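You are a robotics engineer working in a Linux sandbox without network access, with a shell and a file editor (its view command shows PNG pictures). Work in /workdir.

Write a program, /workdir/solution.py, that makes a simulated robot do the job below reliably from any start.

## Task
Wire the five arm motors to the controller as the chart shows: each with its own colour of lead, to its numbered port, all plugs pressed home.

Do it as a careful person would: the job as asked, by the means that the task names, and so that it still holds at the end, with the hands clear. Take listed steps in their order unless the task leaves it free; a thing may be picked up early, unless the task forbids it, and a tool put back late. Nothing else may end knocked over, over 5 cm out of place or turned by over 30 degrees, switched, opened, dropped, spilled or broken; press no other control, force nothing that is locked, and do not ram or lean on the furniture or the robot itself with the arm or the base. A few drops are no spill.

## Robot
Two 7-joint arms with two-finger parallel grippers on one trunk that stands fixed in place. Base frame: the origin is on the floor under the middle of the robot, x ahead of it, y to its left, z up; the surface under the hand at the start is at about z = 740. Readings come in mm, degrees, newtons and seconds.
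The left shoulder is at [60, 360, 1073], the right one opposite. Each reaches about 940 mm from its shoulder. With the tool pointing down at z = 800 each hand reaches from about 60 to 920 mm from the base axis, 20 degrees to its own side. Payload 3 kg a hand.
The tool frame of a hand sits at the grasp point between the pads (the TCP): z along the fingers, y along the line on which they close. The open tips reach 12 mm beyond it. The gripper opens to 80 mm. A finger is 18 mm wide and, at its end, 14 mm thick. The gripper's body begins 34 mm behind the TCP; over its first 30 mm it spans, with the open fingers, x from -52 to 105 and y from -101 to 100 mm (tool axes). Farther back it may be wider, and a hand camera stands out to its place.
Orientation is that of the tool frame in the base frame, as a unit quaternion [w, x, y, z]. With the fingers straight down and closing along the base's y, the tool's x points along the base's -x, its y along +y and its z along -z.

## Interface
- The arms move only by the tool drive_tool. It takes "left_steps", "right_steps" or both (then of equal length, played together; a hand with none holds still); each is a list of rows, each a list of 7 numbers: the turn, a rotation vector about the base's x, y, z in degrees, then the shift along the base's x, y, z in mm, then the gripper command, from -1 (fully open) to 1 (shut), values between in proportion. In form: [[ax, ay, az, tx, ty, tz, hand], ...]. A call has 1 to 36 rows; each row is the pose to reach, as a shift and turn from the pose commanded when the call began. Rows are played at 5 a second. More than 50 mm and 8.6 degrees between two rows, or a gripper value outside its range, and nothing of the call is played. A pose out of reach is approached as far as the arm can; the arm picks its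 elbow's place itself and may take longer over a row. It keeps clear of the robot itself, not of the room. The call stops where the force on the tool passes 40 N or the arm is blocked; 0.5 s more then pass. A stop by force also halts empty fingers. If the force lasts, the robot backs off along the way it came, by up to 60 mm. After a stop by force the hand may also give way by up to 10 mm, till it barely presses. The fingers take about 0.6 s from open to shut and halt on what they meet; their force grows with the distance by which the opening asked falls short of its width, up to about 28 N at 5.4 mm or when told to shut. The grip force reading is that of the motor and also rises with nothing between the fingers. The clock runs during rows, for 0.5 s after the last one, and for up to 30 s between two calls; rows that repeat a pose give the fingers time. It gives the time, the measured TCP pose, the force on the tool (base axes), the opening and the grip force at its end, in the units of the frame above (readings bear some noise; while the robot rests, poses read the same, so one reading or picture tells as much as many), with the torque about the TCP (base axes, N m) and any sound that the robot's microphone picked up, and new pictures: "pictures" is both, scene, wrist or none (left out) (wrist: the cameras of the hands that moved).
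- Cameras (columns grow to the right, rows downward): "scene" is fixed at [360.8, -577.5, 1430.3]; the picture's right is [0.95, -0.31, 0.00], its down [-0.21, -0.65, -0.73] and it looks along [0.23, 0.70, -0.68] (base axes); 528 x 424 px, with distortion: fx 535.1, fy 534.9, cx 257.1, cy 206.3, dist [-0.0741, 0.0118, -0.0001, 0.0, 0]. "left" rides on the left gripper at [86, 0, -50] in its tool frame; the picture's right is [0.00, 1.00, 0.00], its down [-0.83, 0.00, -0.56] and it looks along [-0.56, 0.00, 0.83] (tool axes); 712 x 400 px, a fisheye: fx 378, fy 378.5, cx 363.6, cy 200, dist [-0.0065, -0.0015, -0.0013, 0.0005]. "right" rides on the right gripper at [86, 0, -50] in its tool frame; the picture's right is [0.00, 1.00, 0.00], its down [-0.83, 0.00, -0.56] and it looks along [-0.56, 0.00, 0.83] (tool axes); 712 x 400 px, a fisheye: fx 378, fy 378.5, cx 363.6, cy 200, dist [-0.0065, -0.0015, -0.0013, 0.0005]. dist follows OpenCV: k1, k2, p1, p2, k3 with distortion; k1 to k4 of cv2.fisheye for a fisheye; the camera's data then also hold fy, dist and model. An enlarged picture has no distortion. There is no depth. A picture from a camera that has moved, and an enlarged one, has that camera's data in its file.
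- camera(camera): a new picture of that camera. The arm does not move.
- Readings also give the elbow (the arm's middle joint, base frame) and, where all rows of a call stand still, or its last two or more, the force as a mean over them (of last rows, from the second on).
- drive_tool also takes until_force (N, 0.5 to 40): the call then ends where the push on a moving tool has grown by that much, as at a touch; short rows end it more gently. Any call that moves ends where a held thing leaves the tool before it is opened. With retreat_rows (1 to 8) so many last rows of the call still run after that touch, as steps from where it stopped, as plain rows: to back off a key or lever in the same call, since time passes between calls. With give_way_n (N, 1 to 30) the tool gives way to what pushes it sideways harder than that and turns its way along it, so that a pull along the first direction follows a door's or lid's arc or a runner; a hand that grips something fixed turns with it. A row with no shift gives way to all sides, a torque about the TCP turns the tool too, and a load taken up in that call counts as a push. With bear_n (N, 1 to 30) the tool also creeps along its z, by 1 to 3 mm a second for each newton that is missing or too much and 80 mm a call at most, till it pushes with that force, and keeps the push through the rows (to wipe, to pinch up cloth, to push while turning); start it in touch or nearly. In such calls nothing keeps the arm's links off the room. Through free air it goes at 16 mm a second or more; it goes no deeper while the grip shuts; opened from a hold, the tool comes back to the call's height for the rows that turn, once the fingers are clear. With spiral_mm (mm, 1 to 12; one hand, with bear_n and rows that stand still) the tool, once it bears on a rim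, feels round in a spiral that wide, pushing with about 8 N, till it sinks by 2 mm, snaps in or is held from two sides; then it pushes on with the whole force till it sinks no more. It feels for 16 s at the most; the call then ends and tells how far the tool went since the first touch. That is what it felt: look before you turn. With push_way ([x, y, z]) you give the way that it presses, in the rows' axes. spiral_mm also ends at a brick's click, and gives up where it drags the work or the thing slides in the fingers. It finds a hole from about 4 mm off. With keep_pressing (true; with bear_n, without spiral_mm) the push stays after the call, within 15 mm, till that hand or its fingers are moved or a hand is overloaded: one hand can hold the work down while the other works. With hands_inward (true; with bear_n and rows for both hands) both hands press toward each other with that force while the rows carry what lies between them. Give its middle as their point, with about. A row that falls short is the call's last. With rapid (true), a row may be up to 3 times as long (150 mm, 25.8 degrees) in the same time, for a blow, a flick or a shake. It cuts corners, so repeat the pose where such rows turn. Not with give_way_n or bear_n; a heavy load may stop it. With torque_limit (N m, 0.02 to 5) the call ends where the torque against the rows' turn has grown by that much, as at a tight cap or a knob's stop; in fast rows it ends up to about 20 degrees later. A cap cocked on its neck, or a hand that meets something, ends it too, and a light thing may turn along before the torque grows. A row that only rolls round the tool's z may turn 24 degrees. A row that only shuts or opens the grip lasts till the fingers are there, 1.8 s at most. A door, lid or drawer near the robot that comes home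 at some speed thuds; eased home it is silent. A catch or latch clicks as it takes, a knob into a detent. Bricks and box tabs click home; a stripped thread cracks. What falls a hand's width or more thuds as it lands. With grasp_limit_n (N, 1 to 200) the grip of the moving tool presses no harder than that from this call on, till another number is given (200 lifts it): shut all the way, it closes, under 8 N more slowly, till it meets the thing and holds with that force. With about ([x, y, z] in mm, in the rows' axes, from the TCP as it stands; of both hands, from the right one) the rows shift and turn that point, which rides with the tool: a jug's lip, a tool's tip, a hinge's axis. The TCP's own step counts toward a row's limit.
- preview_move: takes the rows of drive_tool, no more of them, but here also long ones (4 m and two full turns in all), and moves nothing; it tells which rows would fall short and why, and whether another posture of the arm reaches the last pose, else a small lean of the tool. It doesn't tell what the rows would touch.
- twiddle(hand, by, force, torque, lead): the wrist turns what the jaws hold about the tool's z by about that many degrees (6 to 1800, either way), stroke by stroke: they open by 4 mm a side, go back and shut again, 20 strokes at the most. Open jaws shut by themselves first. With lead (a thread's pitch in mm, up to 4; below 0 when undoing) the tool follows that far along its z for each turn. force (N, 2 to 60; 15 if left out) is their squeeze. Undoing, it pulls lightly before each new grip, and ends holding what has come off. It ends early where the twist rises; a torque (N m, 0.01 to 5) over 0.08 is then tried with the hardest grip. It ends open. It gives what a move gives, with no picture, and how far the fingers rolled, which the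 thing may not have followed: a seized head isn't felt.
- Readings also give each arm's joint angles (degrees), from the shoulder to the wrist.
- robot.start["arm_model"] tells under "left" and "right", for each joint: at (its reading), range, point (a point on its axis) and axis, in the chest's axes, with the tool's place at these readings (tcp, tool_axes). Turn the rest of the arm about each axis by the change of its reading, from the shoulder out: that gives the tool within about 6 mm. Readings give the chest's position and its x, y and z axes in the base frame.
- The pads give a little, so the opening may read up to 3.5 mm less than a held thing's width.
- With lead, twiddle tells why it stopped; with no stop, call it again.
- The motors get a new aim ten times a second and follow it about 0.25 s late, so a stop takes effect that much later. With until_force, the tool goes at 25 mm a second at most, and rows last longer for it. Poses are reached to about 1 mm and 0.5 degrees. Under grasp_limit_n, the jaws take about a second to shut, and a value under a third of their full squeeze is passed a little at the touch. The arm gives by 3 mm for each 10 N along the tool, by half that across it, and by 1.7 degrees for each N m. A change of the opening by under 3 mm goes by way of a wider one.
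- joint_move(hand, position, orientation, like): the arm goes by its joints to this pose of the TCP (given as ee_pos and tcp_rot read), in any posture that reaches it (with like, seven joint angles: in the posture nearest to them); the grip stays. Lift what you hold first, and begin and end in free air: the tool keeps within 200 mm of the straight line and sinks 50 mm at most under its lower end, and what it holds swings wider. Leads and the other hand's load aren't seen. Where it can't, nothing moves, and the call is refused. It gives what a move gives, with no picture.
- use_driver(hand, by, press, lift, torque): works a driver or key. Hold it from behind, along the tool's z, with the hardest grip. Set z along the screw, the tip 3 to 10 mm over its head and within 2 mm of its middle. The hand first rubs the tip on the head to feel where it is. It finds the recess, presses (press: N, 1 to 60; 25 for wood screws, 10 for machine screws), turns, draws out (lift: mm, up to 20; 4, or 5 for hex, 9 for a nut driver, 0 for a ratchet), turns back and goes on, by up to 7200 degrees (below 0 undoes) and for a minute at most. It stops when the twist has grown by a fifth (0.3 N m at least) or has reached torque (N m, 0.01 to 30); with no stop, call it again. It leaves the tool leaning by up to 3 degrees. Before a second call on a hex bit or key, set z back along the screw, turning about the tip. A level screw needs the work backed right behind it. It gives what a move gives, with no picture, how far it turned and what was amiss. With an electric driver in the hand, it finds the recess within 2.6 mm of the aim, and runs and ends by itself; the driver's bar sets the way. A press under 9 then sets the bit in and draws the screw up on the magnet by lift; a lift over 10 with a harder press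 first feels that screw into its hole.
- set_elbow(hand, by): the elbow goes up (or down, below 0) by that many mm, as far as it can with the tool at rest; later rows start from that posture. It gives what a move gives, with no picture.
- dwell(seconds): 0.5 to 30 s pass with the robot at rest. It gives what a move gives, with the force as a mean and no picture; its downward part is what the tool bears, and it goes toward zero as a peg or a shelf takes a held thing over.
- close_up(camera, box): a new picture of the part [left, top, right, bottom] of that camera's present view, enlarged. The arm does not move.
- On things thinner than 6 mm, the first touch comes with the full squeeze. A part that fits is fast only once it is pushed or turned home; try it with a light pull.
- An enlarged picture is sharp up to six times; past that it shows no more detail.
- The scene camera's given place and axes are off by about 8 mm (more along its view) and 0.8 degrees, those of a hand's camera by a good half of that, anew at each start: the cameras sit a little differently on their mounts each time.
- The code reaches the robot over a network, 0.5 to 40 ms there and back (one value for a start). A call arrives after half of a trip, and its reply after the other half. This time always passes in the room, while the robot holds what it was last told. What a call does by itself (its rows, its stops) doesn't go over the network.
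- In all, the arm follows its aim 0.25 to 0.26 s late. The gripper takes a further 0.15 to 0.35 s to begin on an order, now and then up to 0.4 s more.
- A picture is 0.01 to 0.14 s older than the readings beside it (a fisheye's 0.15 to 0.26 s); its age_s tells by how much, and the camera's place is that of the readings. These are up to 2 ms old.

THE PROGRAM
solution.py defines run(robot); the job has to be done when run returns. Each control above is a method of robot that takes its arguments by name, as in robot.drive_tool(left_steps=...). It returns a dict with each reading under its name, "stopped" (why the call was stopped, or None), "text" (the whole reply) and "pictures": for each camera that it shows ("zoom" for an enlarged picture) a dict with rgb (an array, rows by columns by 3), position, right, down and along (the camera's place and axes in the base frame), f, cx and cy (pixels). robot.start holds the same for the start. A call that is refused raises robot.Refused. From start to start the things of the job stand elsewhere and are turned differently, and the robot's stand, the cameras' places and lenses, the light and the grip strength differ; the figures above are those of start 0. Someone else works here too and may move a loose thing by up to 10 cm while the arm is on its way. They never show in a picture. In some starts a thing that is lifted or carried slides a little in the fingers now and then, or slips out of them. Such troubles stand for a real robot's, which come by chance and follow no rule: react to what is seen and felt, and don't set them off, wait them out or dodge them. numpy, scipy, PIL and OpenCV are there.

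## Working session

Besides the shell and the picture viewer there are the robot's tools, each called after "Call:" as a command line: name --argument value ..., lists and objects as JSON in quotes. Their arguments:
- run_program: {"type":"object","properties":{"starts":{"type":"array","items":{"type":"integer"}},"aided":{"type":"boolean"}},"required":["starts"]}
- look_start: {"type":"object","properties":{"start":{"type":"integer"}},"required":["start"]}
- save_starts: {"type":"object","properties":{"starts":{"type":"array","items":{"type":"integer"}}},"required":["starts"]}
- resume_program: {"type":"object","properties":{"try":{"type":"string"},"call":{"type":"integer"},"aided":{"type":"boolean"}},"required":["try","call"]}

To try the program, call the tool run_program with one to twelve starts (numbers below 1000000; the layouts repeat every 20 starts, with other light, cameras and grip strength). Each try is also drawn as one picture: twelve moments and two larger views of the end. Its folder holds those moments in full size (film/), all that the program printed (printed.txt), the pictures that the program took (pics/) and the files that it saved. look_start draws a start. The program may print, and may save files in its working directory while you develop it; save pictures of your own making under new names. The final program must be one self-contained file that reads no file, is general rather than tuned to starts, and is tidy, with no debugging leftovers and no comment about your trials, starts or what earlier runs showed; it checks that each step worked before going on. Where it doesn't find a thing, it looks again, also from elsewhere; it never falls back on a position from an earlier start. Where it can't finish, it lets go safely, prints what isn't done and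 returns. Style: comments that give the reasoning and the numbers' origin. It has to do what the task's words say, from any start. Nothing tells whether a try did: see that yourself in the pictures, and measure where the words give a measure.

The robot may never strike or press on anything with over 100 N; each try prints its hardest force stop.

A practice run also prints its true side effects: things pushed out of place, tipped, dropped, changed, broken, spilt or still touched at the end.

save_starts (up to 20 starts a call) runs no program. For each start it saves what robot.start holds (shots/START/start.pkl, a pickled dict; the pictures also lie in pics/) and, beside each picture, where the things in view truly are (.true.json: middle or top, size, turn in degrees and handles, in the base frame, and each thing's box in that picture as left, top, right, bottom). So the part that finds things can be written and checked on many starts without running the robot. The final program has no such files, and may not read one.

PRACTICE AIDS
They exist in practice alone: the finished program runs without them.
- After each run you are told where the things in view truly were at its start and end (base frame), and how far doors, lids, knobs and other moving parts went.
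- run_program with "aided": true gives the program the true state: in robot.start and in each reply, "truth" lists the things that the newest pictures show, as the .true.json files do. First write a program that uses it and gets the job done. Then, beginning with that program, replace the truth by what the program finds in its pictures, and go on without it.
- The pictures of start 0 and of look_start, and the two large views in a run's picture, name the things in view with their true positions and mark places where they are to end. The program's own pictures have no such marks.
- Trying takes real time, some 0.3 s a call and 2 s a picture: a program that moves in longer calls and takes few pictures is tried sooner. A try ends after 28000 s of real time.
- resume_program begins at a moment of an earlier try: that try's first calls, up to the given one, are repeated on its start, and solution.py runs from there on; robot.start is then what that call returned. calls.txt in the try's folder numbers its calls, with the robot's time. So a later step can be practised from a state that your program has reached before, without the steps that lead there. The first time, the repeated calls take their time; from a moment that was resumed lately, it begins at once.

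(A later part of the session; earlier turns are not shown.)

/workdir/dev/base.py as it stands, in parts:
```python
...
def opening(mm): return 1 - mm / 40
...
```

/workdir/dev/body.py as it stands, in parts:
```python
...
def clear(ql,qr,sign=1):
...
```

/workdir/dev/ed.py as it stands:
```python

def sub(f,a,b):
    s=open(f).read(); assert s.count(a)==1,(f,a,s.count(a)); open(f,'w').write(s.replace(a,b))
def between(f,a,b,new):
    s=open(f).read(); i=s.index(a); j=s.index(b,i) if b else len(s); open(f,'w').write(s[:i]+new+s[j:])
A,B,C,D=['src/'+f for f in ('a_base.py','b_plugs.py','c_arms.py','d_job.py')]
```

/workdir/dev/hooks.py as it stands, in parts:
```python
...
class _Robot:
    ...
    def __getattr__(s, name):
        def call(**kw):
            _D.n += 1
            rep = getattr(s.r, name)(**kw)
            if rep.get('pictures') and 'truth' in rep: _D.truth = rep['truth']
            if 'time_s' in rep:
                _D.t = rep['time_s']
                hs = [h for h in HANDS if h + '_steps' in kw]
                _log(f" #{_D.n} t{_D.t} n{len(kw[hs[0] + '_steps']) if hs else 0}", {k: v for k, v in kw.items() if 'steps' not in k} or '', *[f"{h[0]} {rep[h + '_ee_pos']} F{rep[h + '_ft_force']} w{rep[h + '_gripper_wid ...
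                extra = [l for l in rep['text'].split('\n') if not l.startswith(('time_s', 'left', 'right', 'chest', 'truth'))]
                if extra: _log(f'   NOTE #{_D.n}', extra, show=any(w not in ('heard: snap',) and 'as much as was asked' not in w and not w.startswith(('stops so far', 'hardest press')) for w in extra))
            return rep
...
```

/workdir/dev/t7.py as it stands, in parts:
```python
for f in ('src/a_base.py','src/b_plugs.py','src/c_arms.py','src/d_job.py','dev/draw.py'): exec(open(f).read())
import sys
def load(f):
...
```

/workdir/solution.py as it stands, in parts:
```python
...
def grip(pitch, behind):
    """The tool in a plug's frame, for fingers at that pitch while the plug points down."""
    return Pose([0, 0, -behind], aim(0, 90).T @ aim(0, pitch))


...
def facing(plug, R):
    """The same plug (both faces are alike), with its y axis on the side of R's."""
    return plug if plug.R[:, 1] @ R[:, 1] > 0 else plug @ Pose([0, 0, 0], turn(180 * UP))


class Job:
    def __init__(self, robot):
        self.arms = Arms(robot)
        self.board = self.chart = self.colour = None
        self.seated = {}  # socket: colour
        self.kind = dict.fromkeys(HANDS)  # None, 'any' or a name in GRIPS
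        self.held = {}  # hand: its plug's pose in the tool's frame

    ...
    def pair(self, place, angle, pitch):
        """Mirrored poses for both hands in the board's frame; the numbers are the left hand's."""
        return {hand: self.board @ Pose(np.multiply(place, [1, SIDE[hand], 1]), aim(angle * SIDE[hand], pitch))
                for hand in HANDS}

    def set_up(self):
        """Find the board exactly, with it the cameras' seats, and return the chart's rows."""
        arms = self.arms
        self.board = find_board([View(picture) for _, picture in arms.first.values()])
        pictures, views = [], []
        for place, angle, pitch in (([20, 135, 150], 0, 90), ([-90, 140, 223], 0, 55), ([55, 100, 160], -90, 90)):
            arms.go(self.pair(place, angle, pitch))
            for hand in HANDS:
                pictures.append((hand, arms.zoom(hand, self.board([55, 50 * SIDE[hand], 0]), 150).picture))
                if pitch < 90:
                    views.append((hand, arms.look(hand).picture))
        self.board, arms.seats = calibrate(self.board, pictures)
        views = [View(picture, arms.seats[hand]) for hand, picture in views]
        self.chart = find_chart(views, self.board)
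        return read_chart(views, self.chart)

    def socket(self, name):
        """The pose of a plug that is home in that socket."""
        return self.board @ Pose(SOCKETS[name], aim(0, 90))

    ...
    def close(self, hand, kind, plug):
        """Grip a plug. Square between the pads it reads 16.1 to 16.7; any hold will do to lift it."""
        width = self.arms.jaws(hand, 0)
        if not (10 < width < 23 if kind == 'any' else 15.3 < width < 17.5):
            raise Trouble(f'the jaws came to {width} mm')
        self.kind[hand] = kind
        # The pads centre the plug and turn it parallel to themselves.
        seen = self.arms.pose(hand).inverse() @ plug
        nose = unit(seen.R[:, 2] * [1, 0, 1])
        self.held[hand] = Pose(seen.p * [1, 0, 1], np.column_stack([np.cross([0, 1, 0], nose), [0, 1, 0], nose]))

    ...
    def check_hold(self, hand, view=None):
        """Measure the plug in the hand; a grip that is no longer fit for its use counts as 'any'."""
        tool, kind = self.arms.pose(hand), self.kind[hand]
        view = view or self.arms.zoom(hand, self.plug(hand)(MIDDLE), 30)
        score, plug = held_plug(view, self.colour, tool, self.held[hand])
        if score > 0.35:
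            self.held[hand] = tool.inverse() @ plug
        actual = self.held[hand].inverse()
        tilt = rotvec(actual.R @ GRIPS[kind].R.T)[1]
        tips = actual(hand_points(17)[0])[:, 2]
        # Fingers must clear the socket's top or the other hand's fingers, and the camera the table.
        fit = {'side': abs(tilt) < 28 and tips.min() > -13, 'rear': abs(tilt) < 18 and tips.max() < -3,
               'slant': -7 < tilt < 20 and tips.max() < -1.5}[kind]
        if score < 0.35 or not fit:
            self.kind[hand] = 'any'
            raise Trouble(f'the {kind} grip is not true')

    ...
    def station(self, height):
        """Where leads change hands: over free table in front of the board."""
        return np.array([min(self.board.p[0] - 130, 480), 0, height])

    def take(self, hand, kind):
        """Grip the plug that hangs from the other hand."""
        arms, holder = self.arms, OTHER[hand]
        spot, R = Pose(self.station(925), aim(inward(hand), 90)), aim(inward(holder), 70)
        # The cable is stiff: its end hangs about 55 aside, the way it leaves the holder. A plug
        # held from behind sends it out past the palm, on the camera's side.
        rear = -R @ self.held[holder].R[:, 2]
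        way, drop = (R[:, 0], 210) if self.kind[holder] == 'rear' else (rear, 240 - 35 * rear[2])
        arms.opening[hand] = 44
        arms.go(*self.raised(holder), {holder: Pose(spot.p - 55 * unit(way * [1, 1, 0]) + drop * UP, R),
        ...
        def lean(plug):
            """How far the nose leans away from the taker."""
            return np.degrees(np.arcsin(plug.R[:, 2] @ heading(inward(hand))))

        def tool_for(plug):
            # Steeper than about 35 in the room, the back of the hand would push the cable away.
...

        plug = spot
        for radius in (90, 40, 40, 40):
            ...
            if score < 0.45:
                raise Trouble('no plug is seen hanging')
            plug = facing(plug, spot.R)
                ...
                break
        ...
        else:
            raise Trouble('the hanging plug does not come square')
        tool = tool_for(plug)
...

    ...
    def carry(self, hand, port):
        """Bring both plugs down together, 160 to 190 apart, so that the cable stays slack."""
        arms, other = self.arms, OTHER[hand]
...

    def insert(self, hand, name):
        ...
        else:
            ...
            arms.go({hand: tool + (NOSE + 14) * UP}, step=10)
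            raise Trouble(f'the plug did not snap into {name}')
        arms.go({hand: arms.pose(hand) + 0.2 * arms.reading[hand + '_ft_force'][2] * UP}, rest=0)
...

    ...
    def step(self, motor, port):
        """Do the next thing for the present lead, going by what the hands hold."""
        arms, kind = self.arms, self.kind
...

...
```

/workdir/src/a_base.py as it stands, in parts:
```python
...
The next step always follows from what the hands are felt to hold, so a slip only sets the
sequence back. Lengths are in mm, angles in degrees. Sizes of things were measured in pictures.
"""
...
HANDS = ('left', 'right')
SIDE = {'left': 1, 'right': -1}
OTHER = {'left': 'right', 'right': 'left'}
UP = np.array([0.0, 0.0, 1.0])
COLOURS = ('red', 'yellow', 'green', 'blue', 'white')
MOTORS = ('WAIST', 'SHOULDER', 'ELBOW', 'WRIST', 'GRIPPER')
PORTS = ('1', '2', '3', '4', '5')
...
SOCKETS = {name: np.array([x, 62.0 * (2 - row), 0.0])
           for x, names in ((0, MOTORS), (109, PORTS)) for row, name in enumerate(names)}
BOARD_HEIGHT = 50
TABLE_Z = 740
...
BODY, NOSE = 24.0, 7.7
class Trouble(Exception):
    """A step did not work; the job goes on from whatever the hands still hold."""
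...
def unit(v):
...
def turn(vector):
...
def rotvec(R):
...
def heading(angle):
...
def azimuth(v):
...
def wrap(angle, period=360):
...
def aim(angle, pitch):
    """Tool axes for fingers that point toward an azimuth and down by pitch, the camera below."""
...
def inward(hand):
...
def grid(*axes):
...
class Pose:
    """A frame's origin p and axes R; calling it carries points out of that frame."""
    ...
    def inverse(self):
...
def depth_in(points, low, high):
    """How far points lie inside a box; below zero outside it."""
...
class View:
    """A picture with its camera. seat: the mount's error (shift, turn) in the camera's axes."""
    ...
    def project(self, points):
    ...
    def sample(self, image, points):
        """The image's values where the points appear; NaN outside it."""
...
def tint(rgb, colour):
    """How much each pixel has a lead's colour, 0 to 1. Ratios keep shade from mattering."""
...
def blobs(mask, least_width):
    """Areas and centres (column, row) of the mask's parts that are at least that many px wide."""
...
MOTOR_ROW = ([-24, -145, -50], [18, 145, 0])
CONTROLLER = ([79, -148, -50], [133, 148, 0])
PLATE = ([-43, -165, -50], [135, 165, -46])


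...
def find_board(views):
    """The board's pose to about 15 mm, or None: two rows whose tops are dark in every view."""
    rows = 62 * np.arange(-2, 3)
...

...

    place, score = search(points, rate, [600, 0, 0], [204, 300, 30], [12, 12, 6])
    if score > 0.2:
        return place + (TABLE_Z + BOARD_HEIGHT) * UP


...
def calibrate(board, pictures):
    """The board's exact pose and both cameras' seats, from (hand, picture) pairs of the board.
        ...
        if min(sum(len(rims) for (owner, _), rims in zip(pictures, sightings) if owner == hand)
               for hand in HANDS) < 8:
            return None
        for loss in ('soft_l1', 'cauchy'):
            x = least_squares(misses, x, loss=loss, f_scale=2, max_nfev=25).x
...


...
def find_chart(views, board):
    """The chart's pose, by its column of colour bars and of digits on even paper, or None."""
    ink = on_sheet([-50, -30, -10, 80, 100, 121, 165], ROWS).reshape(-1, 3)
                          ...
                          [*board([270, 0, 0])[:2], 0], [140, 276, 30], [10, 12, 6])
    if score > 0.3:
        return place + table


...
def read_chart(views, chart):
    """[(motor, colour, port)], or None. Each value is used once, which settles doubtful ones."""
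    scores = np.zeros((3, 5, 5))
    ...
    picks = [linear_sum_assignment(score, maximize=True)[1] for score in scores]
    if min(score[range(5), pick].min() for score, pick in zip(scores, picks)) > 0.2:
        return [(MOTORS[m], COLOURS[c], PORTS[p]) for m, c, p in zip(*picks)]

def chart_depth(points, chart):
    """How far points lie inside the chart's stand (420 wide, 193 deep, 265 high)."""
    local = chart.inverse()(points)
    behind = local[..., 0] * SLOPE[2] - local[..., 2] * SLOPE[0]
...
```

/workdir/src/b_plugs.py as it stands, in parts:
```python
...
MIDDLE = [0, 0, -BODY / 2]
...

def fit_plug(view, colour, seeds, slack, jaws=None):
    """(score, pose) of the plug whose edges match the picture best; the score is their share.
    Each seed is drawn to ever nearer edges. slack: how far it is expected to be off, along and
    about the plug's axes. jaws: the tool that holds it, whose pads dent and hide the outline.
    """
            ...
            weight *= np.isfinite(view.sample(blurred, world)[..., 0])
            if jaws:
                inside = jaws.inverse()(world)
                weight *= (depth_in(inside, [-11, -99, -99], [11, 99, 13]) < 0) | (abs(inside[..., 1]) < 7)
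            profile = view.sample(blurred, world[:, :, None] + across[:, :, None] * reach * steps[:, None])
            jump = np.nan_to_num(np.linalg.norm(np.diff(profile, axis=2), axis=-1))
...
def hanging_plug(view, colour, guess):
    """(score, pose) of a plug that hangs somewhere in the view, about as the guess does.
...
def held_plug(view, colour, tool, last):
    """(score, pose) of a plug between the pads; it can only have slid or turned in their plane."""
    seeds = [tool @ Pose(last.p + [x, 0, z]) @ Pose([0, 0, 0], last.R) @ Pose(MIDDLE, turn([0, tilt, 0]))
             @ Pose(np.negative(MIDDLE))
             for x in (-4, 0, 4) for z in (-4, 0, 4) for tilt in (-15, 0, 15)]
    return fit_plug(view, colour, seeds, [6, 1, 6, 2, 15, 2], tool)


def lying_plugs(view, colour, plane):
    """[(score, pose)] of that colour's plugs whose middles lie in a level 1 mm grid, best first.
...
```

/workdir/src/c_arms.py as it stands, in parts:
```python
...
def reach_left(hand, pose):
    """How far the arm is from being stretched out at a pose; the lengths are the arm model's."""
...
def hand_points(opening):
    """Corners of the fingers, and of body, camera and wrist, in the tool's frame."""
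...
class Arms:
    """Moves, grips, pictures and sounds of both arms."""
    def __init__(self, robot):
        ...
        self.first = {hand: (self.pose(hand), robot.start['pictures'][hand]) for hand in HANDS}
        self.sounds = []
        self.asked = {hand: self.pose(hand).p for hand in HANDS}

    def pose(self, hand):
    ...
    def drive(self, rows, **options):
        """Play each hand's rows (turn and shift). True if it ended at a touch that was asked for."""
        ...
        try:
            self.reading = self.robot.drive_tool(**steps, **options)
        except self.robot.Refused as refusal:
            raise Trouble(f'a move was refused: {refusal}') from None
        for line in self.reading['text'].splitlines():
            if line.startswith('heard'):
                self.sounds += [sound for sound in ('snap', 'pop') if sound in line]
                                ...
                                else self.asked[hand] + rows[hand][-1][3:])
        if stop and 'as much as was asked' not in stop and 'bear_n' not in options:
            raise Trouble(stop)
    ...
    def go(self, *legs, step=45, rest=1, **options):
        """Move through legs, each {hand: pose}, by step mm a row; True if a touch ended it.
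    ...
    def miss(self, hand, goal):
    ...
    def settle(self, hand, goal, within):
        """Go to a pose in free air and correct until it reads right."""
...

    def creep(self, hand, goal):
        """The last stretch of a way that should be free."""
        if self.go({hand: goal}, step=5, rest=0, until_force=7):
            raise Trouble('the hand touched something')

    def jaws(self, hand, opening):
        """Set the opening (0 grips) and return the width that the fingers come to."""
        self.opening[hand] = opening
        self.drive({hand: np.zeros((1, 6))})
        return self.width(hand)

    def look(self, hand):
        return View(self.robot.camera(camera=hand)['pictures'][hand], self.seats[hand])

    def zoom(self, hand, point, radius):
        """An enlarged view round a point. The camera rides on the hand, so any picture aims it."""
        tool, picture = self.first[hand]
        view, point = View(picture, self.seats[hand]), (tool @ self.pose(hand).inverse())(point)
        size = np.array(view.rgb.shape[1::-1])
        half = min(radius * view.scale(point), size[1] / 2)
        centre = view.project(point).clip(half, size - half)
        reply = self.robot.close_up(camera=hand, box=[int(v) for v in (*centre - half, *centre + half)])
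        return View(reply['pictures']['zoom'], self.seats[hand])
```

View /workdir/m.png

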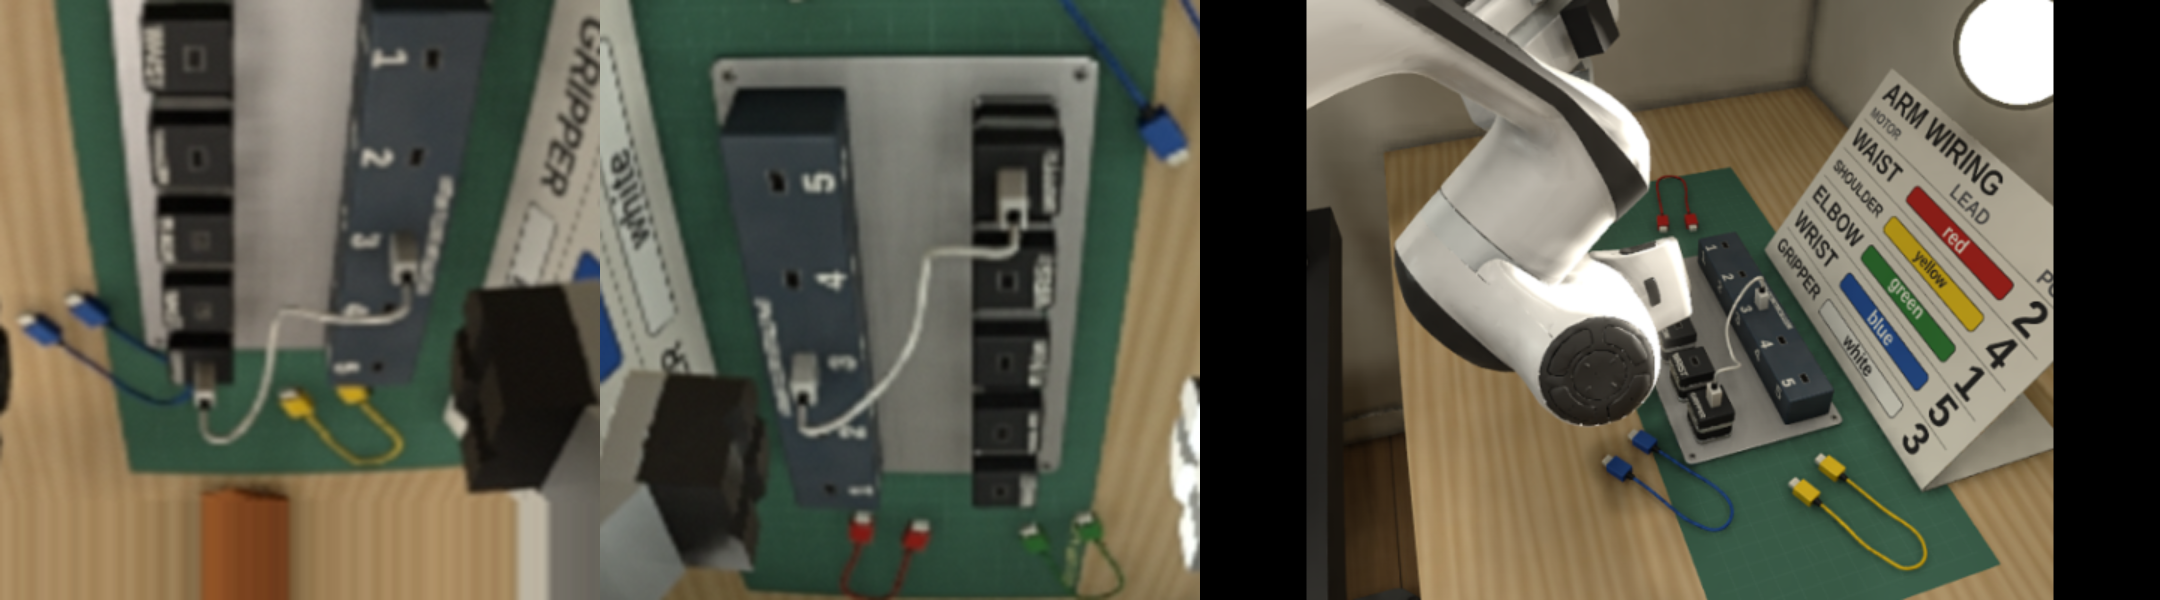

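```bash
cd /workdir; cat > dev/e1.py <<'EOF'
exec(open('dev/ed.py').read())
sub(A,"PLATE = ([-43, -165, -50], [135, 165, -46])\n","")
# ---- plugs
between(B,"def lying_plugs(",None,'''def body_colour(view, plug):
    """The mean colour of a plug's body."""
    return view.sample(view.rgb, plug(grid([-2, 2], [-3, 0, 3], [-16, -12, -8]))).mean((0, 1, 2))


def is_colour(rgb, colour):
    return max(COLOURS, key=lambda other: tint(rgb, other)) == colour


def lying_plugs(view, colour, surface):
    """[(score, pose)] of that colour's plugs whose middles lie on a 1 mm grid of points.

    Laid on that surface, a body's blob is centred whatever the viewpoint. White is brighter than
    mat and wood in its weakest channel, at a level that depends on the exposure.
    """
    flat, levels = ((view.sample(view.rgb.min(-1), surface), (55, 72, 94, 122, 158, 205)) if colour == 'white'
                    else (view.sample(tint(view.rgb, colour), surface), (0.3, 0.55)))
    middles, found = [np.divide(flat.shape, 2)], []  # the grid is laid round the likeliest place
    for level in levels:
        for area, (j, i) in blobs(flat > level, 9):
            if 200 < area < 1300 and all(np.hypot(i - k, j - m) > 4 for k, m in middles):
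                middles.append((i, j))
    for middle in (surface[int(i), int(j)] for i, j in middles if np.isfinite(flat[int(i), int(j)])):
        seeds = [Pose(middle, aim(angle, 0)).back(back - BODY / 2)
                 for angle in range(0, 360, 20) for back in (-2, 3, 8)]
        score, plug = fit_plug(view, colour, seeds, [0.5, 8, 8, 20, 2, 2])
        body = body_colour(view, plug @ Pose([-3, 0, 0]))
        boot = view.sample(view.rgb, plug(grid([-2], [-1.5, 0, 1.5], [-27, -29, -31]))).max(-1).min()
        # With colour and black boot, plugs score over 0.85 and patches of mat or wood about 0.55.
        score += 0.3 * tint(body, colour) + 0.25 * min(np.log((body.max() + 10) / (boot + 10)), 1.5)
        if score > 0.8 and is_colour(body, colour):
            found.append((score, plug))
    return found


def is_home(view, colour, home):
    """Whether that colour's plug sits in a socket; one that is not latched stands 6 proud."""
    score, plug = fit_plug(view, colour, [home.back(proud) for proud in (0, 3.5, 7)], [1, 1, 4, 2, 2, 2],
                           lambda points: points[..., 2] > home.p[2] + 0.5)
    return score > 0.3 and plug.p[2] < home.p[2] + 3 and is_colour(body_colour(view, plug), colour)
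''')
sub(B,"def fit_plug(view, colour, seeds, slack, jaws=None):","def fit_plug(view, colour, seeds, slack, shows=None):")
sub(B,"jaws: the tool that holds it, whose pads dent and hide the outline.","shows: tells which points are not covered by fingers or a socket.")
between(B,"            if jaws:","            profile =","""            if shows:
                weight *= shows(world)
""")
sub(B,"""    seeds = [tool @ Pose(last.p""","""    def shows(points):
        inside = tool.inverse()(points)  # the pads dent and hide the outline
        return (depth_in(inside, [-11, -99, -99], [11, 99, 13]) < 0) | (abs(inside[..., 1]) < 7)

    seeds = [tool @ Pose(last.p""")
sub(B,"[6, 1, 6, 2, 15, 2], tool)","[6, 1, 6, 2, 15, 2], shows)")
# ---- arms
sub(C,"        self.sounds = []\n","        self.sounds, self.shut = [], set()\n")
sub(C,'''        try:
            self.reading = self.robot.drive_tool(**steps, **options)
        except self.robot.Refused as refusal:
            raise Trouble(f'a move was refused: {refusal}') from None
''','''        widths = {hand: self.width(hand) for hand in self.shut}
        self.reading = self.robot.drive_tool(**steps, **options)
''')
sub(C,'''        if stop and 'as much''','''        if any(self.width(hand) < widths[hand] - 3 for hand in widths):
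            raise Trouble('a plug slipped from the fingers')
        if stop and 'as much''')
between(C,"    def creep(","    def look(",'''    def creep(self, hand, goal):
        """The last stretch of a way. A touch just short of the goal will do, an earlier one not."""
        if not self.go({hand: goal}, step=5, rest=0, until_force=7):
            self.settle(hand, goal, 1.3)
        elif self.miss(hand, goal)[0] > 5:
            raise Trouble('the hand touched something')

    def jaws(self, hand, opening):
        """Set the opening (0 grips) and return the width that the fingers come to."""
        self.opening[hand] = opening
        self.shut.discard(hand)
        self.drive({hand: np.zeros((1, 6))})
        if not opening:
            self.shut.add(hand)
        return self.width(hand)

    def untwist(self, hand):
        """To dodge the other arm, an arm may wind its upper arm round; this brings the elbow back."""
        joints = list(self.reading[hand + '_joint angles'])
        if abs(joints[2]) > 50:
            joints[:3] = joints[0] + joints[2], 0, 0
            self.reading = self.robot.joint_move(hand=hand, position=self.reading[hand + '_ee_pos'],
                                                 orientation=self.reading[hand + '_tcp_rot'], like=joints)

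''')
EOF
python3 dev/e1.py; cat > src/d_job.py <<'EOF'


# --------------------------------------------------------------------------------------- job

def grip(pitch, behind):
    """The tool in a plug's frame, for fingers at that pitch while the plug points down."""
    return Pose([0, 0, -behind], aim(0, 90).T @ aim(0, pitch))


# From the side the pads cover the body's front 8 mm, which leaves its rear half to the other
# hand. Under a slant of 33 the camera would meet the table when the plug is set.
GRIPS = {'side': grip(0, -1), 'rear': grip(90, 23.5), 'slant': grip(40, 20)}


def facing(plug, R):
    """The same plug (both faces are alike), with its y axis on the side of R's."""
    return plug if plug.R[:, 1] @ R[:, 1] > 0 else plug @ Pose([0, 0, 0], turn(180 * UP))


def is_square(width):
    """A body that is square between the pads reads 16.1 to 16.8, one held by its corners 20."""
    return 15.3 < width < 17.5


class Job:
    def __init__(self, robot):
        self.arms = Arms(robot)
        self.troubles = (Trouble, robot.Refused)
        self.board = self.chart = None
        self.motor = self.colour = self.port = None  # the present lead
        self.seated = set()
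        self.kind = dict.fromkeys(HANDS)  # of each hand's grip: None, 'any' or a name in GRIPS
        self.held = {}  # hand: its plug's pose in the tool's frame
        self.setbacks = 0  # with the present lead; each new attempt differs by it
        self.tried = []  # places where the present lead was reached for

    # ---- the scene

    def pair(self, place, angle, pitch):
        """Mirrored poses for both hands in the board's frame; the numbers are the left hand's."""
        return {hand: self.board @ Pose(np.multiply(place, [1, SIDE[hand], 1]), aim(angle * SIDE[hand], pitch))
                for hand in HANDS}

    def survey(self, attempt):
        """Find the board exactly, with it the cameras' seats, and return the chart's rows."""
        arms = self.arms
        if attempt:
            arms.go({hand: Pose([500 + 40 * attempt, 200 * SIDE[hand], 1100], aim(0, 90)) for hand in HANDS})
        self.board = find_board([arms.look(hand) for hand in HANDS])
        pictures, chart_pictures = [], []
        for place, angle, pitch in (([20, 135, 150], 0, 90), ([-90, 140, 223], 0, 55), ([55, 100, 160], -90, 90)):
            arms.go(self.pair(np.add(place, np.multiply(attempt, [-10, 8, 10])), angle, pitch))
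            for hand in HANDS:
                pictures.append((hand, arms.zoom(hand, self.board([55, 50 * SIDE[hand], 0]), 150).picture))
                if pitch < 90:
                    chart_pictures.append((hand, arms.look(hand).picture))
        self.board, arms.seats = calibrate(self.board, pictures)
        views = [View(picture, arms.seats[hand]) for hand, picture in chart_pictures]
        self.chart = find_chart(views, self.board)
        return read_chart(views, self.chart)

    def socket(self, name):
        """The pose of a plug that is home in that socket."""
        return self.board @ Pose(SOCKETS[name], aim(0, 90))

    def solid(self, points):
        """How deep points lie in the board, seated plugs, the chart's stand or a side wall."""
        local = self.board.inverse()(points)
        boxes = [MOTOR_ROW, CONTROLLER] + [(SOCKETS[name] - [8, 10, 0], SOCKETS[name] + [8, 10, 45])
                                           for name in self.seated]
        return np.max([depth_in(local, *box) for box in boxes]
                      + [chart_depth(points, self.chart), abs(local[..., 1]) - 480], 0)

    def parked(self, hand, look=0):
        """Beside the board and above its leads, looking down on the table from one of three places."""
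        return self.pair(([20, 300, 290], [-130, 200, 270], [60, 170, 290])[look % 3], -90, 90)[hand]

    def station(self, height):
        """Where leads change hands: over free table in front of the board."""
        return np.array([min(self.board.p[0] - 130, 480), 0, height])

    def port_hands(self):
        """The hands that reach the present port while the other one reaches the motor."""
        spare = {hand: min(reach_left(hand, self.socket(self.port) @ GRIPS['rear']),
                           reach_left(OTHER[hand], self.socket(self.motor) @ GRIPS['slant'])) for hand in HANDS}
        return [hand for hand in HANDS if spare[hand] >= min(15, max(spare.values()))]

    # ---- grips

    def close(self, hand, kind, plug):
        """Grip a plug; to lift it, any hold on its body will do."""
        width = self.arms.jaws(hand, 0)
        if not (10 < width < 23 if kind == 'any' else is_square(width)):
            raise Trouble(f'the jaws came to {width} mm')
        self.kind[hand] = kind
        # The pads centre the plug and turn it parallel to themselves.
        seen = self.arms.pose(hand).inverse() @ plug
        nose = unit(seen.R[:, 2] * [1, 0, 1])
        self.held[hand] = Pose(seen.p * [1, 0, 1], np.column_stack([np.cross([0, 1, 0], nose), [0, 1, 0], nose]))

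    def release(self, hand, opening):
        self.kind[hand] = None
        self.arms.jaws(hand, opening)

    def plug(self, hand):
        return self.arms.pose(hand) @ self.held[hand]

    def check_hold(self, hand):
        """Measure the plug in the hand; a grip that is no longer fit for its use counts as 'any'."""
        tool, kind = self.arms.pose(hand), self.kind[hand]
        view = self.arms.zoom(hand, self.plug(hand)(MIDDLE), 30)
        score, plug = held_plug(view, self.colour, tool, self.held[hand])
        # The cable often hides a plug held from behind; then the last measure stands.
        if score > (0.5 if kind == 'rear' else 0.35):
            self.held[hand] = tool.inverse() @ plug
        actual = self.held[hand].inverse()
        tilt = rotvec(actual.R @ GRIPS[kind].R.T)[1]
        tips = actual(hand_points(17)[0])[:, 2].max()
        # The fingers must clear the socket's top, and the camera the table.
        if tips > -1.5 or not (abs(tilt) < 18 if kind == 'rear' else -7 < tilt < 20 and score > 0.35):
            self.kind[hand] = 'any'
            raise Trouble(f'the {kind} grip is not true')

    # ---- from the table

    def plugs_seen(self, view, around, radius):
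        """[(score, pose)] of the present colour's plugs on the table, or dropped on the board."""
        span = np.arange(-radius, radius)
        surface = grid(around[0] + span, around[1] + span, [self.board.p[2] - BOARD_HEIGHT + 6])[:, :, 0]
        if self.setbacks:
            local = self.board.inverse()(surface)
            surface[np.maximum(depth_in(local, *MOTOR_ROW), depth_in(local, *CONTROLLER)) > 0, 2] += BOARD_HEIGHT
        sight = np.linspace(surface[::5, ::5], view.position, 40)
        hidden = cv2.resize(self.solid(sight).max(0), surface.shape[:2]) > 2
        surface[hidden | (view.project(surface)[..., 1] > 310)] = np.nan  # below that row are the fingers
        return lying_plugs(view, self.colour, surface)

    def plan_pick(self, hands, sightings):
        """The best (hand, tool pose, plug) for gripping one of the plugs from above."""
        plugs = []
        for score, plug in sorted(sightings, key=lambda sighting: -sighting[0]):
            if all(np.linalg.norm(plug(MIDDLE) - other(MIDDLE)) > 12 for _, other in plugs):
                plugs.append((score, plug))
        fingers, bulk = hand_points(32)
        port_hands, plans = self.port_hands(), []
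        for hand, (score, plug), flip, skew, pitch in itertools.product(
                hands, plugs, (0, 180), (0, 15, -15, 30, -30, 40, -40), (90, 80, 70, 62, 105, 120)):
            R = aim(azimuth(plug.R[:, 2]) + flip + skew, pitch)
            tool = Pose(plug(MIDDLE) - 6 * R[:, 2], R)
            tool += (plug(MIDDLE)[2] - 3 - tool(fingers)[:, 2].min()) * UP  # tips 3 over what it lies on
            room = -self.solid(tool(np.r_[fingers, bulk])).max()
            reach = min(reach_left(hand, tool), reach_left(hand, tool.back(40) + 50 * UP))
            beside = min([-depth_in(other.inverse()(tool(fingers)), [-7, -9, -32], [7, 9, NOSE]).max()
                          for _, other in plugs if other is not plug] + [3])
            # A skewed plug turns into line as the jaws shut, but a square grip is surer.
            cost = (abs(skew) / 15 + abs(pitch - 85) / 30 + abs(wrap(azimuth(R[:, 1]) - 90 - inward(hand))) / 90
                    + max(15 - room, 0) / 2 + max(25 - reach, 0) / 4 + (3 - beside) / 2
                    + 10 * max(1 - score, 0) + 2 * (hand not in port_hands)
                    + 3 * sum(np.linalg.norm(place - plug(MIDDLE)) < 15 for place in self.tried))
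            if room > 2 and reach > 3:
                plans.append((cost, hand, tool, plug))
        if not plans:
            raise Trouble('no plug of it is in sight and in reach')
        return min(plans, key=lambda plan: plan[0])[1:]

    def pick(self):
        """Lift the lead by one plug."""
        arms = self.arms
        arms.opening = dict.fromkeys(HANDS, 50)
        arms.go({hand: self.parked(hand, len(self.tried)) for hand in HANDS})
        for hand in HANDS:
            arms.untwist(hand)
        sightings = [sighting for hand in HANDS for sighting in
                     self.plugs_seen(arms.look(hand), self.board([30, 130 * SIDE[hand], 0]), 350)]
        aimed_at = np.zeros(3)
        try:
            hand, tool, plug = self.plan_pick(HANDS, sightings)
            arms.opening[hand], aimed_at = 32, plug(MIDDLE)
            # The lead may be moved meanwhile: go down only on what a near view confirms.
            for _ in range(4):
                hover = tool.back(40) + 50 * UP
                above = max(hover.p[2] + 70, self.board.p[2] + 150)
                arms.go(*[{hand: pose + max(above - pose.p[2], 0) * UP} for pose in (arms.pose(hand), hover)],
                        {hand: hover, OTHER[hand]: self.parked(OTHER[hand])})
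                _, tool, plug = self.plan_pick([hand], self.plugs_seen(arms.look(hand), plug(MIDDLE), 130))
                shift, angle = arms.miss(hand, tool.back(40) + 50 * UP)
                if shift < 25 and angle < 35:
                    break
            else:
                raise Trouble('it does not lie still')
        finally:
            self.tried.append(aimed_at)
        arms.go({hand: tool.back(45)}, {hand: tool.back(16)}, step=20, rest=0)
        arms.creep(hand, tool)
        self.close(hand, 'any', facing(plug, tool.R))

    def raised(self, hand):
        """Legs that lift a lead within the arm's reach and bring it forward past the board's end."""
        tool = self.arms.pose(hand)
        if tool.p[2] > 1000:
            return []
        R = aim(azimuth(tool.R[:, 1]) - 90, 80)
        return [{hand: tool.back(50)}] + [{hand: Pose([min(tool.p[0], x), tool.p[1], 1140], R)}
                                          for x in (600, self.station(0)[0] + 30)]

    def put_down(self, hand):
        """Lay the lead out in front of the board."""
        R = aim(inward(hand), 80)
        self.arms.go(*self.raised(hand), {hand: Pose(self.station(1040) + [-20, 0, 0], R)},
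                     {hand: Pose(self.station(790) + [-20, 130 * SIDE[hand], 0], R)}, step=30)
        self.release(hand, 44)
        self.arms.go({hand: self.arms.pose(hand) + 200 * UP})

    # ---- from hand to hand

    def take(self, hand, kind):
        """Grip the plug that hangs from the other hand."""
        arms, holder = self.arms, OTHER[hand]
        spot = Pose(self.station(925), aim(inward(hand), 90))
        R = aim(inward(holder) + (0, 25, -25)[self.setbacks % 3], 70)
        # The cable is stiff: its end hangs about 45 aside, the way it leaves the holder. A plug
        # held from behind sends it out past the palm, on the camera's side.
        rear = -R @ self.held[holder].R[:, 2]
        way, drop = (R[:, 0], 208) if self.held[holder].R[2, 2] > 0.85 else (rear, 240 - 35 * rear[2])
        arms.opening[hand] = 44
        arms.go(*self.raised(holder), {holder: Pose(spot.p - 45 * unit(way * [1, 1, 0]) + drop * UP, R),
                                       hand: (spot @ grip(15, 10)).back(100)}, rest=3)

        def lean(plug):
            """How far the nose leans away from the taker."""
            return np.degrees(np.arcsin(plug.R[:, 2] @ heading(inward(hand))))

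        def tool_for(plug):
            # A steep hand would push the cable away, and its forearm would meet the holder.
            return plug @ (GRIPS['side'] if kind == 'side' else grip(np.clip(22 + lean(plug), 37, 42), 20))

        plug = spot
        for radius in (90, 40, 40, 40):
            score, plug = hanging_plug(arms.zoom(hand, plug(MIDDLE), radius), self.colour, plug)
            if score < 0.45:
                raise Trouble('no plug is seen hanging')
            # The jaws turn up to 12 degrees of twist out by themselves.
            plug = facing(plug, spot.R)
            twist = wrap(azimuth(spot.R[:, 1]) - azimuth(plug.R[:, 1]))
            plug = plug @ Pose([0, 0, 0], turn(-np.clip(twist, -12, 12) * UP))
            twist -= np.clip(twist, -12, 12)
            if radius == 40 and abs(twist) < 10:
                break
            # The holder turns the plug square to the taker and brings it to the spot.
            moves = [Pose(spot.p, turn((twist + half) * UP)) @ Pose(-plug.p) for half in (0, 180)]
            move = max(moves, key=lambda move: min(reach_left(holder, move @ arms.pose(holder)), 15)
                       + (kind == 'slant') * min(lean(move @ plug), 0))
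            plug = facing(move @ plug, spot.R)
            arms.go({holder: move @ arms.pose(holder), hand: tool_for(plug).back(45)}, step=25, rest=3)
        else:
            raise Trouble('the hanging plug does not come square')
        tool = tool_for(plug)
        arms.go({hand: tool.back(30)}, {hand: tool}, step=12, rest=0)
        arms.settle(hand, tool, 1.5)
        self.close(hand, kind, plug)

    def hand_over(self, hand):
        """Let the first plug go, and grip from behind the one that the other hand has taken."""
        arms, giver = self.arms, OTHER[hand]
        offer = Pose(self.station(985), aim(inward(giver), 35))
        # Here the cable is slack, and the plug that is let go swings down clear of the giver.
        arms.go({giver: offer, hand: Pose(offer.p + [0, 110 * SIDE[hand], 140], aim(inward(hand), 70))}, step=30)
        self.release(hand, 40)
        if hand not in self.port_hands():
            self.kind[giver] = 'any'  # the hands swap their parts
            arms.go({hand: self.parked(hand)})
            return
        plug = facing(self.plug(giver), arms.pose(hand).R)
        tool = plug @ GRIPS['rear']
        arms.go({hand: tool.back(70)}, {hand: tool.back(15)}, step=25, rest=0)
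        arms.creep(hand, tool)
        self.close(hand, 'rear', plug)
        self.release(giver, 44)
        arms.go({giver: offer.back(30)}, {giver: offer.back(60), hand: tool.back(80)}, rest=0)

    # ---- into the sockets

    def insert(self, hand, name):
        """Press the plug in until it snaps; where it lands on the rim, feel for the opening."""
        arms = self.arms
        for _ in range(2):
            self.check_hold(hand)
            tool = self.socket(name) @ self.held[hand].inverse()
            arms.go({hand: tool + (NOSE + 10) * UP}, {hand: tool + (NOSE + 2) * UP}, step=10, rest=0)
            arms.settle(hand, tool + (NOSE + 2) * UP, 0.7)
            # The catch takes over 10 N, for which the arm gives by 3 mm and more.
            arms.sounds.clear()
            arms.go({hand: tool + -7 * UP}, step=2, rest=1, until_force=17)
            if not arms.sounds:
                arms.drive({hand: np.zeros((2, 6))}, bear_n=18, spiral_mm=5, push_way=[0, 0, -1])
            if arms.sounds[-1:] == ['snap']:
                # Take the load off (5 N for each mm), so that the fingers do not jump as they open.
                arms.go({hand: arms.pose(hand) + 0.2 * arms.reading[hand + '_ft_force'][2] * UP}, rest=0)
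                self.seated.add(name)
                return self.release(hand, 30)
            arms.go({hand: arms.pose(hand) + 18 * UP}, step=10)
        self.kind[hand] = 'any'
        raise Trouble(f'the plug did not snap into {name}')

    def set_port(self, hand):
        """Bring both plugs down together, 160 to 190 apart, so that the cable stays slack."""
        other = OTHER[hand]
        self.check_hold(other)
        self.check_hold(hand)
        tool = (self.socket(self.port) + (NOSE + 14) * UP) @ self.held[hand].inverse()
        # The motor hand waits in front of the motors, turned so that the hands stay 35 apart.
        R, side = aim(-65 * SIDE[other], 35), SIDE[other]
        self.arms.go({hand: tool + [-60, 0, 245], other: Pose(tool.p + [-170, 50 * side, 100], R)},
                     {hand: tool + 95 * UP, other: Pose(tool.p + [-160, 60 * side, 55], R)},
                     {hand: tool, other: Pose(tool.p + [-155, 65 * side, 33], R)}, step=35)
        self.insert(hand, self.port)

    def set_motor(self, hand):
        """Clear the port hand away and swing to the front; kept steep, the wrist has range for it."""
        arms, other = self.arms, OTHER[hand]
        over = (self.socket(self.motor) + (NOSE + 22) * UP) @ self.held[hand].inverse()
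        steep = Pose(arms.pose(hand).p + [-5, -30 * SIDE[hand], 17], aim(-40 * SIDE[hand], 72))
        arms.go({other: arms.pose(other) + [-20, 0, 150]}, {other: self.parked(other), hand: steep},
                {hand: Pose(over.p + [-30, 0, 25], aim(0, 65))}, {hand: over})
        self.insert(hand, self.motor)
        away = arms.pose(hand).back(60)
        arms.go({hand: away}, {hand: Pose(away.p + 130 * UP, aim(0, 75))})

    def unplug(self, name):
        """A lead with one loose end is taken up again by the end whose place is known."""
        arms, tool = self.arms, self.socket(name) @ GRIPS['rear']
        port_hands = self.port_hands()
        hand = max(HANDS, key=lambda hand: min(reach_left(hand, tool), 15) + (hand in port_hands))
        arms.opening[hand] = 34
        arms.go({hand: tool + [-40, 0, 200], OTHER[hand]: self.parked(OTHER[hand])},
                {hand: tool.back(70)}, {hand: tool.back(20)}, step=30)
        arms.creep(hand, tool)
        self.seated.remove(name)
        self.close(hand, 'rear', self.socket(name))
        arms.go({hand: tool.back(25)}, step=3)

    # ---- the order of things

    def step(self):
        """Do the next thing for the present lead, going by what the hands hold."""
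        holder = {kind: hand for hand, kind in self.kind.items() if kind}
        ends = self.seated & {self.motor, self.port}
        if ends and 'slant' in holder:
            self.set_motor(holder['slant'])
        elif ends:
            self.unplug(ends.pop())
        elif 'slant' in holder:
            self.set_port(holder['rear'])
        elif 'side' in holder:
            self.hand_over(OTHER[holder['side']])
        elif holder.get('rear') in self.port_hands():
            self.take(OTHER[holder['rear']], 'slant')
        elif holder:
            self.take(OTHER[holder.popitem()[1]], 'side')
        else:
            self.pick()

    def regroup(self, afresh):
        """After a trouble: keep one grip at most (afresh: none), and park the empty hands."""
        arms = self.arms
        holders = sorted((hand for hand in HANDS if self.kind[hand] and arms.width(hand) > 1.2),
                         key=lambda hand: arms.pose(hand).R[2, 2])  # the steeper hand is kept
        if self.seated & {self.motor, self.port}:
            holders = []
        if len(holders) == 2 and arms.pose(holders[0]).p[2] < 950:
            arms.go({hand: arms.pose(hand) + [-110, 0, 150] for hand in HANDS}, step=30)
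        for hand in HANDS:
            if hand not in holders[:1]:
                self.release(hand, 34)
                away = arms.pose(hand).back(60)
                arms.go({hand: away}, {hand: away + max(950 - away.p[2], 0) * UP}, {hand: self.parked(hand)}, step=30)
        for hand in holders[:1]:
            if self.kind[hand] != 'rear' or not is_square(arms.width(hand)):
                self.kind[hand] = 'any'
            if afresh:
                self.put_down(hand)

    def wire(self, row):
        """Work on one lead until both its plugs are home, or nine setbacks have come."""
        self.motor, self.colour, self.port = row
        self.setbacks, self.tried, mended = 0, [], 0
        while not self.seated >= {self.motor, self.port} or mended < self.setbacks:
            try:
                if mended < self.setbacks:
                    self.regroup(afresh=self.setbacks % 3 == 0 or self.setbacks > 9)
                    mended = self.setbacks
                    if self.setbacks >= 9:
                        return
                else:
                    self.step()
            except self.troubles as trouble:
                print(f'{self.colour} lead: {trouble}')
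                self.setbacks += 1
                if self.setbacks > 12:
                    raise

    def inspect(self, rows):
        """Strike from the seated plugs each one that neither camera sees home."""
        for look in (0, 2):
            self.arms.go({hand: self.parked(hand, look) for hand in HANDS})
            rows = [(name, colour) for name, colour in rows if name in self.seated and not any(
                is_home(self.arms.zoom(hand, self.socket(name)(MIDDLE), 45), colour, self.socket(name))
                for hand in HANDS[::1 if SOCKETS[name][1] > 0 else -1])]
            if not rows:
                break
        self.seated -= {name for name, _ in rows}


def run(robot):
    job = Job(robot)
    for attempt in range(4):
        try:
            rows = job.survey(attempt)
            break
        except job.troubles as trouble:
            print(f'Looking again: {trouble}')
    else:
        print('Not done: no motor is wired, for the board or the chart could not be made out.')
        return
    # Long runs come first: they lie flat, while the slack of short ones stands in the way.
    rows.sort(key=lambda row: -np.linalg.norm(SOCKETS[row[0]] - SOCKETS[row[2]]))
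    try:
        for _ in range(3):
            for row in rows:
                job.wire(row)
            job.inspect([(name, colour) for motor, colour, port in rows for name in (motor, port)])
            if len(job.seated) == len(SOCKETS):
                break
    except job.troubles as trouble:
        print(f'Giving up: {trouble}')
        robot.drive_tool(**{hand + '_steps': [[0] * 6 + [0]] for hand in HANDS})
    for motor, colour, port in rows:
        done = job.seated >= {motor, port}
        print(f"{'Done' if done else 'Not done'}: {motor} by the {colour} lead to port {port}")
EOF
cat > dev/e1.py <<'EOF'
exec(open('dev/ed.py').read())
sub(A,'''    if score > 0.2:
        return place + (TABLE_Z + BOARD_HEIGHT) * UP
''','''    if score < 0.2:
        raise Trouble('the board is not in sight')
    return place + (TABLE_Z + BOARD_HEIGHT) * UP
''')
sub(A,"to about 15 mm, or None: two","to about 15 mm: two")
sub(A,'''               for hand in HANDS) < 8:
            return None
''','''               for hand in HANDS) < 8:
            raise Trouble('too few sockets are seen')
''')
sub(A,'''    if score > 0.3:
        return place + table
''','''    if score < 0.3:
        raise Trouble('the chart is not in sight')
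    return place + table
''')
sub(A,"on even paper, or None.","on even paper.")
sub(A,'"""[(motor, colour, port)], or None. Each','"""[(motor, colour, port)]. Each')
between(A,"    if min(score[range(5), pick]","\n\ndef chart_depth",'''    # Swapping any two rows' values must make the reading clearly worse.
    for score, pick in zip(scores / len(views), picks):
        chosen = score[:, pick]
        loss = chosen.diagonal() + chosen.diagonal()[:, None] - chosen - chosen.T
        if loss[~np.eye(5, dtype=bool)].min() < 0.1:
            raise Trouble('the chart cannot be read')
    return [(MOTORS[m], COLOURS[c], PORTS[p]) for m, c, p in zip(*picks)]
''')
EOF
python3 dev/e1.py; cat > dev/t8.py <<'EOF'
src=open('src/a_base.py').read().replace("        if loss[~np.eye","        print(round(loss[~np.eye(5, dtype=bool)].min(),2), round(chosen.diagonal().min(),2), end=' | ')\n        if loss[~np.eye"); exec(src)
import pickle,glob,sys
for f in sorted(glob.glob(sys.argv[1])):
    d=pickle.load(open(f,'rb')); V=[View(p,d['seats'][h]) for h,p in d['pictures']]
    print(f[5:17],end=' '); print(' '.join(m[:2]+c[0]+p for m,c,p in read_chart(V,Pose(*d['chart']))))
EOF
python3 dev/t8.py 'runs/015*/*chart*.pkl'
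```

```text
015_start21/ 0.27 0.79 | 1.0 0.25 | 0.75 0.72 | WAr2 SHy4 ELg1 WRb5 GRw3
015_start22/ 0.26 0.77 | 0.97 0.25 | 0.71 0.71 | WAr2 SHy4 ELg1 WRb5 GRw3
015_start23/ 0.28 0.8 | 1.0 0.25 | 0.76 0.75 | WAr2 SHy4 ELg1 WRb5 GRw3
015_start24/ 0.29 0.81 | 0.96 0.25 | 0.76 0.73 | WAr2 SHy4 ELg1 WRb5 GRw3
015_start25/ 0.29 0.75 | 1.0 0.25 | 0.74 0.72 | WAr2 SHy4 ELg1 WRb5 GRw3
015_start26/ 0.3 0.72 | 1.0 0.25 | 0.76 0.75 | WAr2 SHy4 ELg1 WRb5 GRw3
015_start27/ 0.3 0.77 | 1.0 0.25 | 0.75 0.73 | WAr2 SHy4 ELg1 WRb5 GRw3
015_start28/ 0.26 0.77 | 0.99 0.25 | 0.72 0.74 | WAr2 SHy4 ELg1 WRb5 GRw3
015_start29/ 0.29 0.81 | 1.0 0.25 | 0.73 0.73 | WAr2 SHy4 ELg1 WRb5 GRw3
015_start30/ 0.28 0.82 | 0.98 0.25 | 0.73 0.7 | WAr2 SHy4 ELg1 WRb5 GRw3
```

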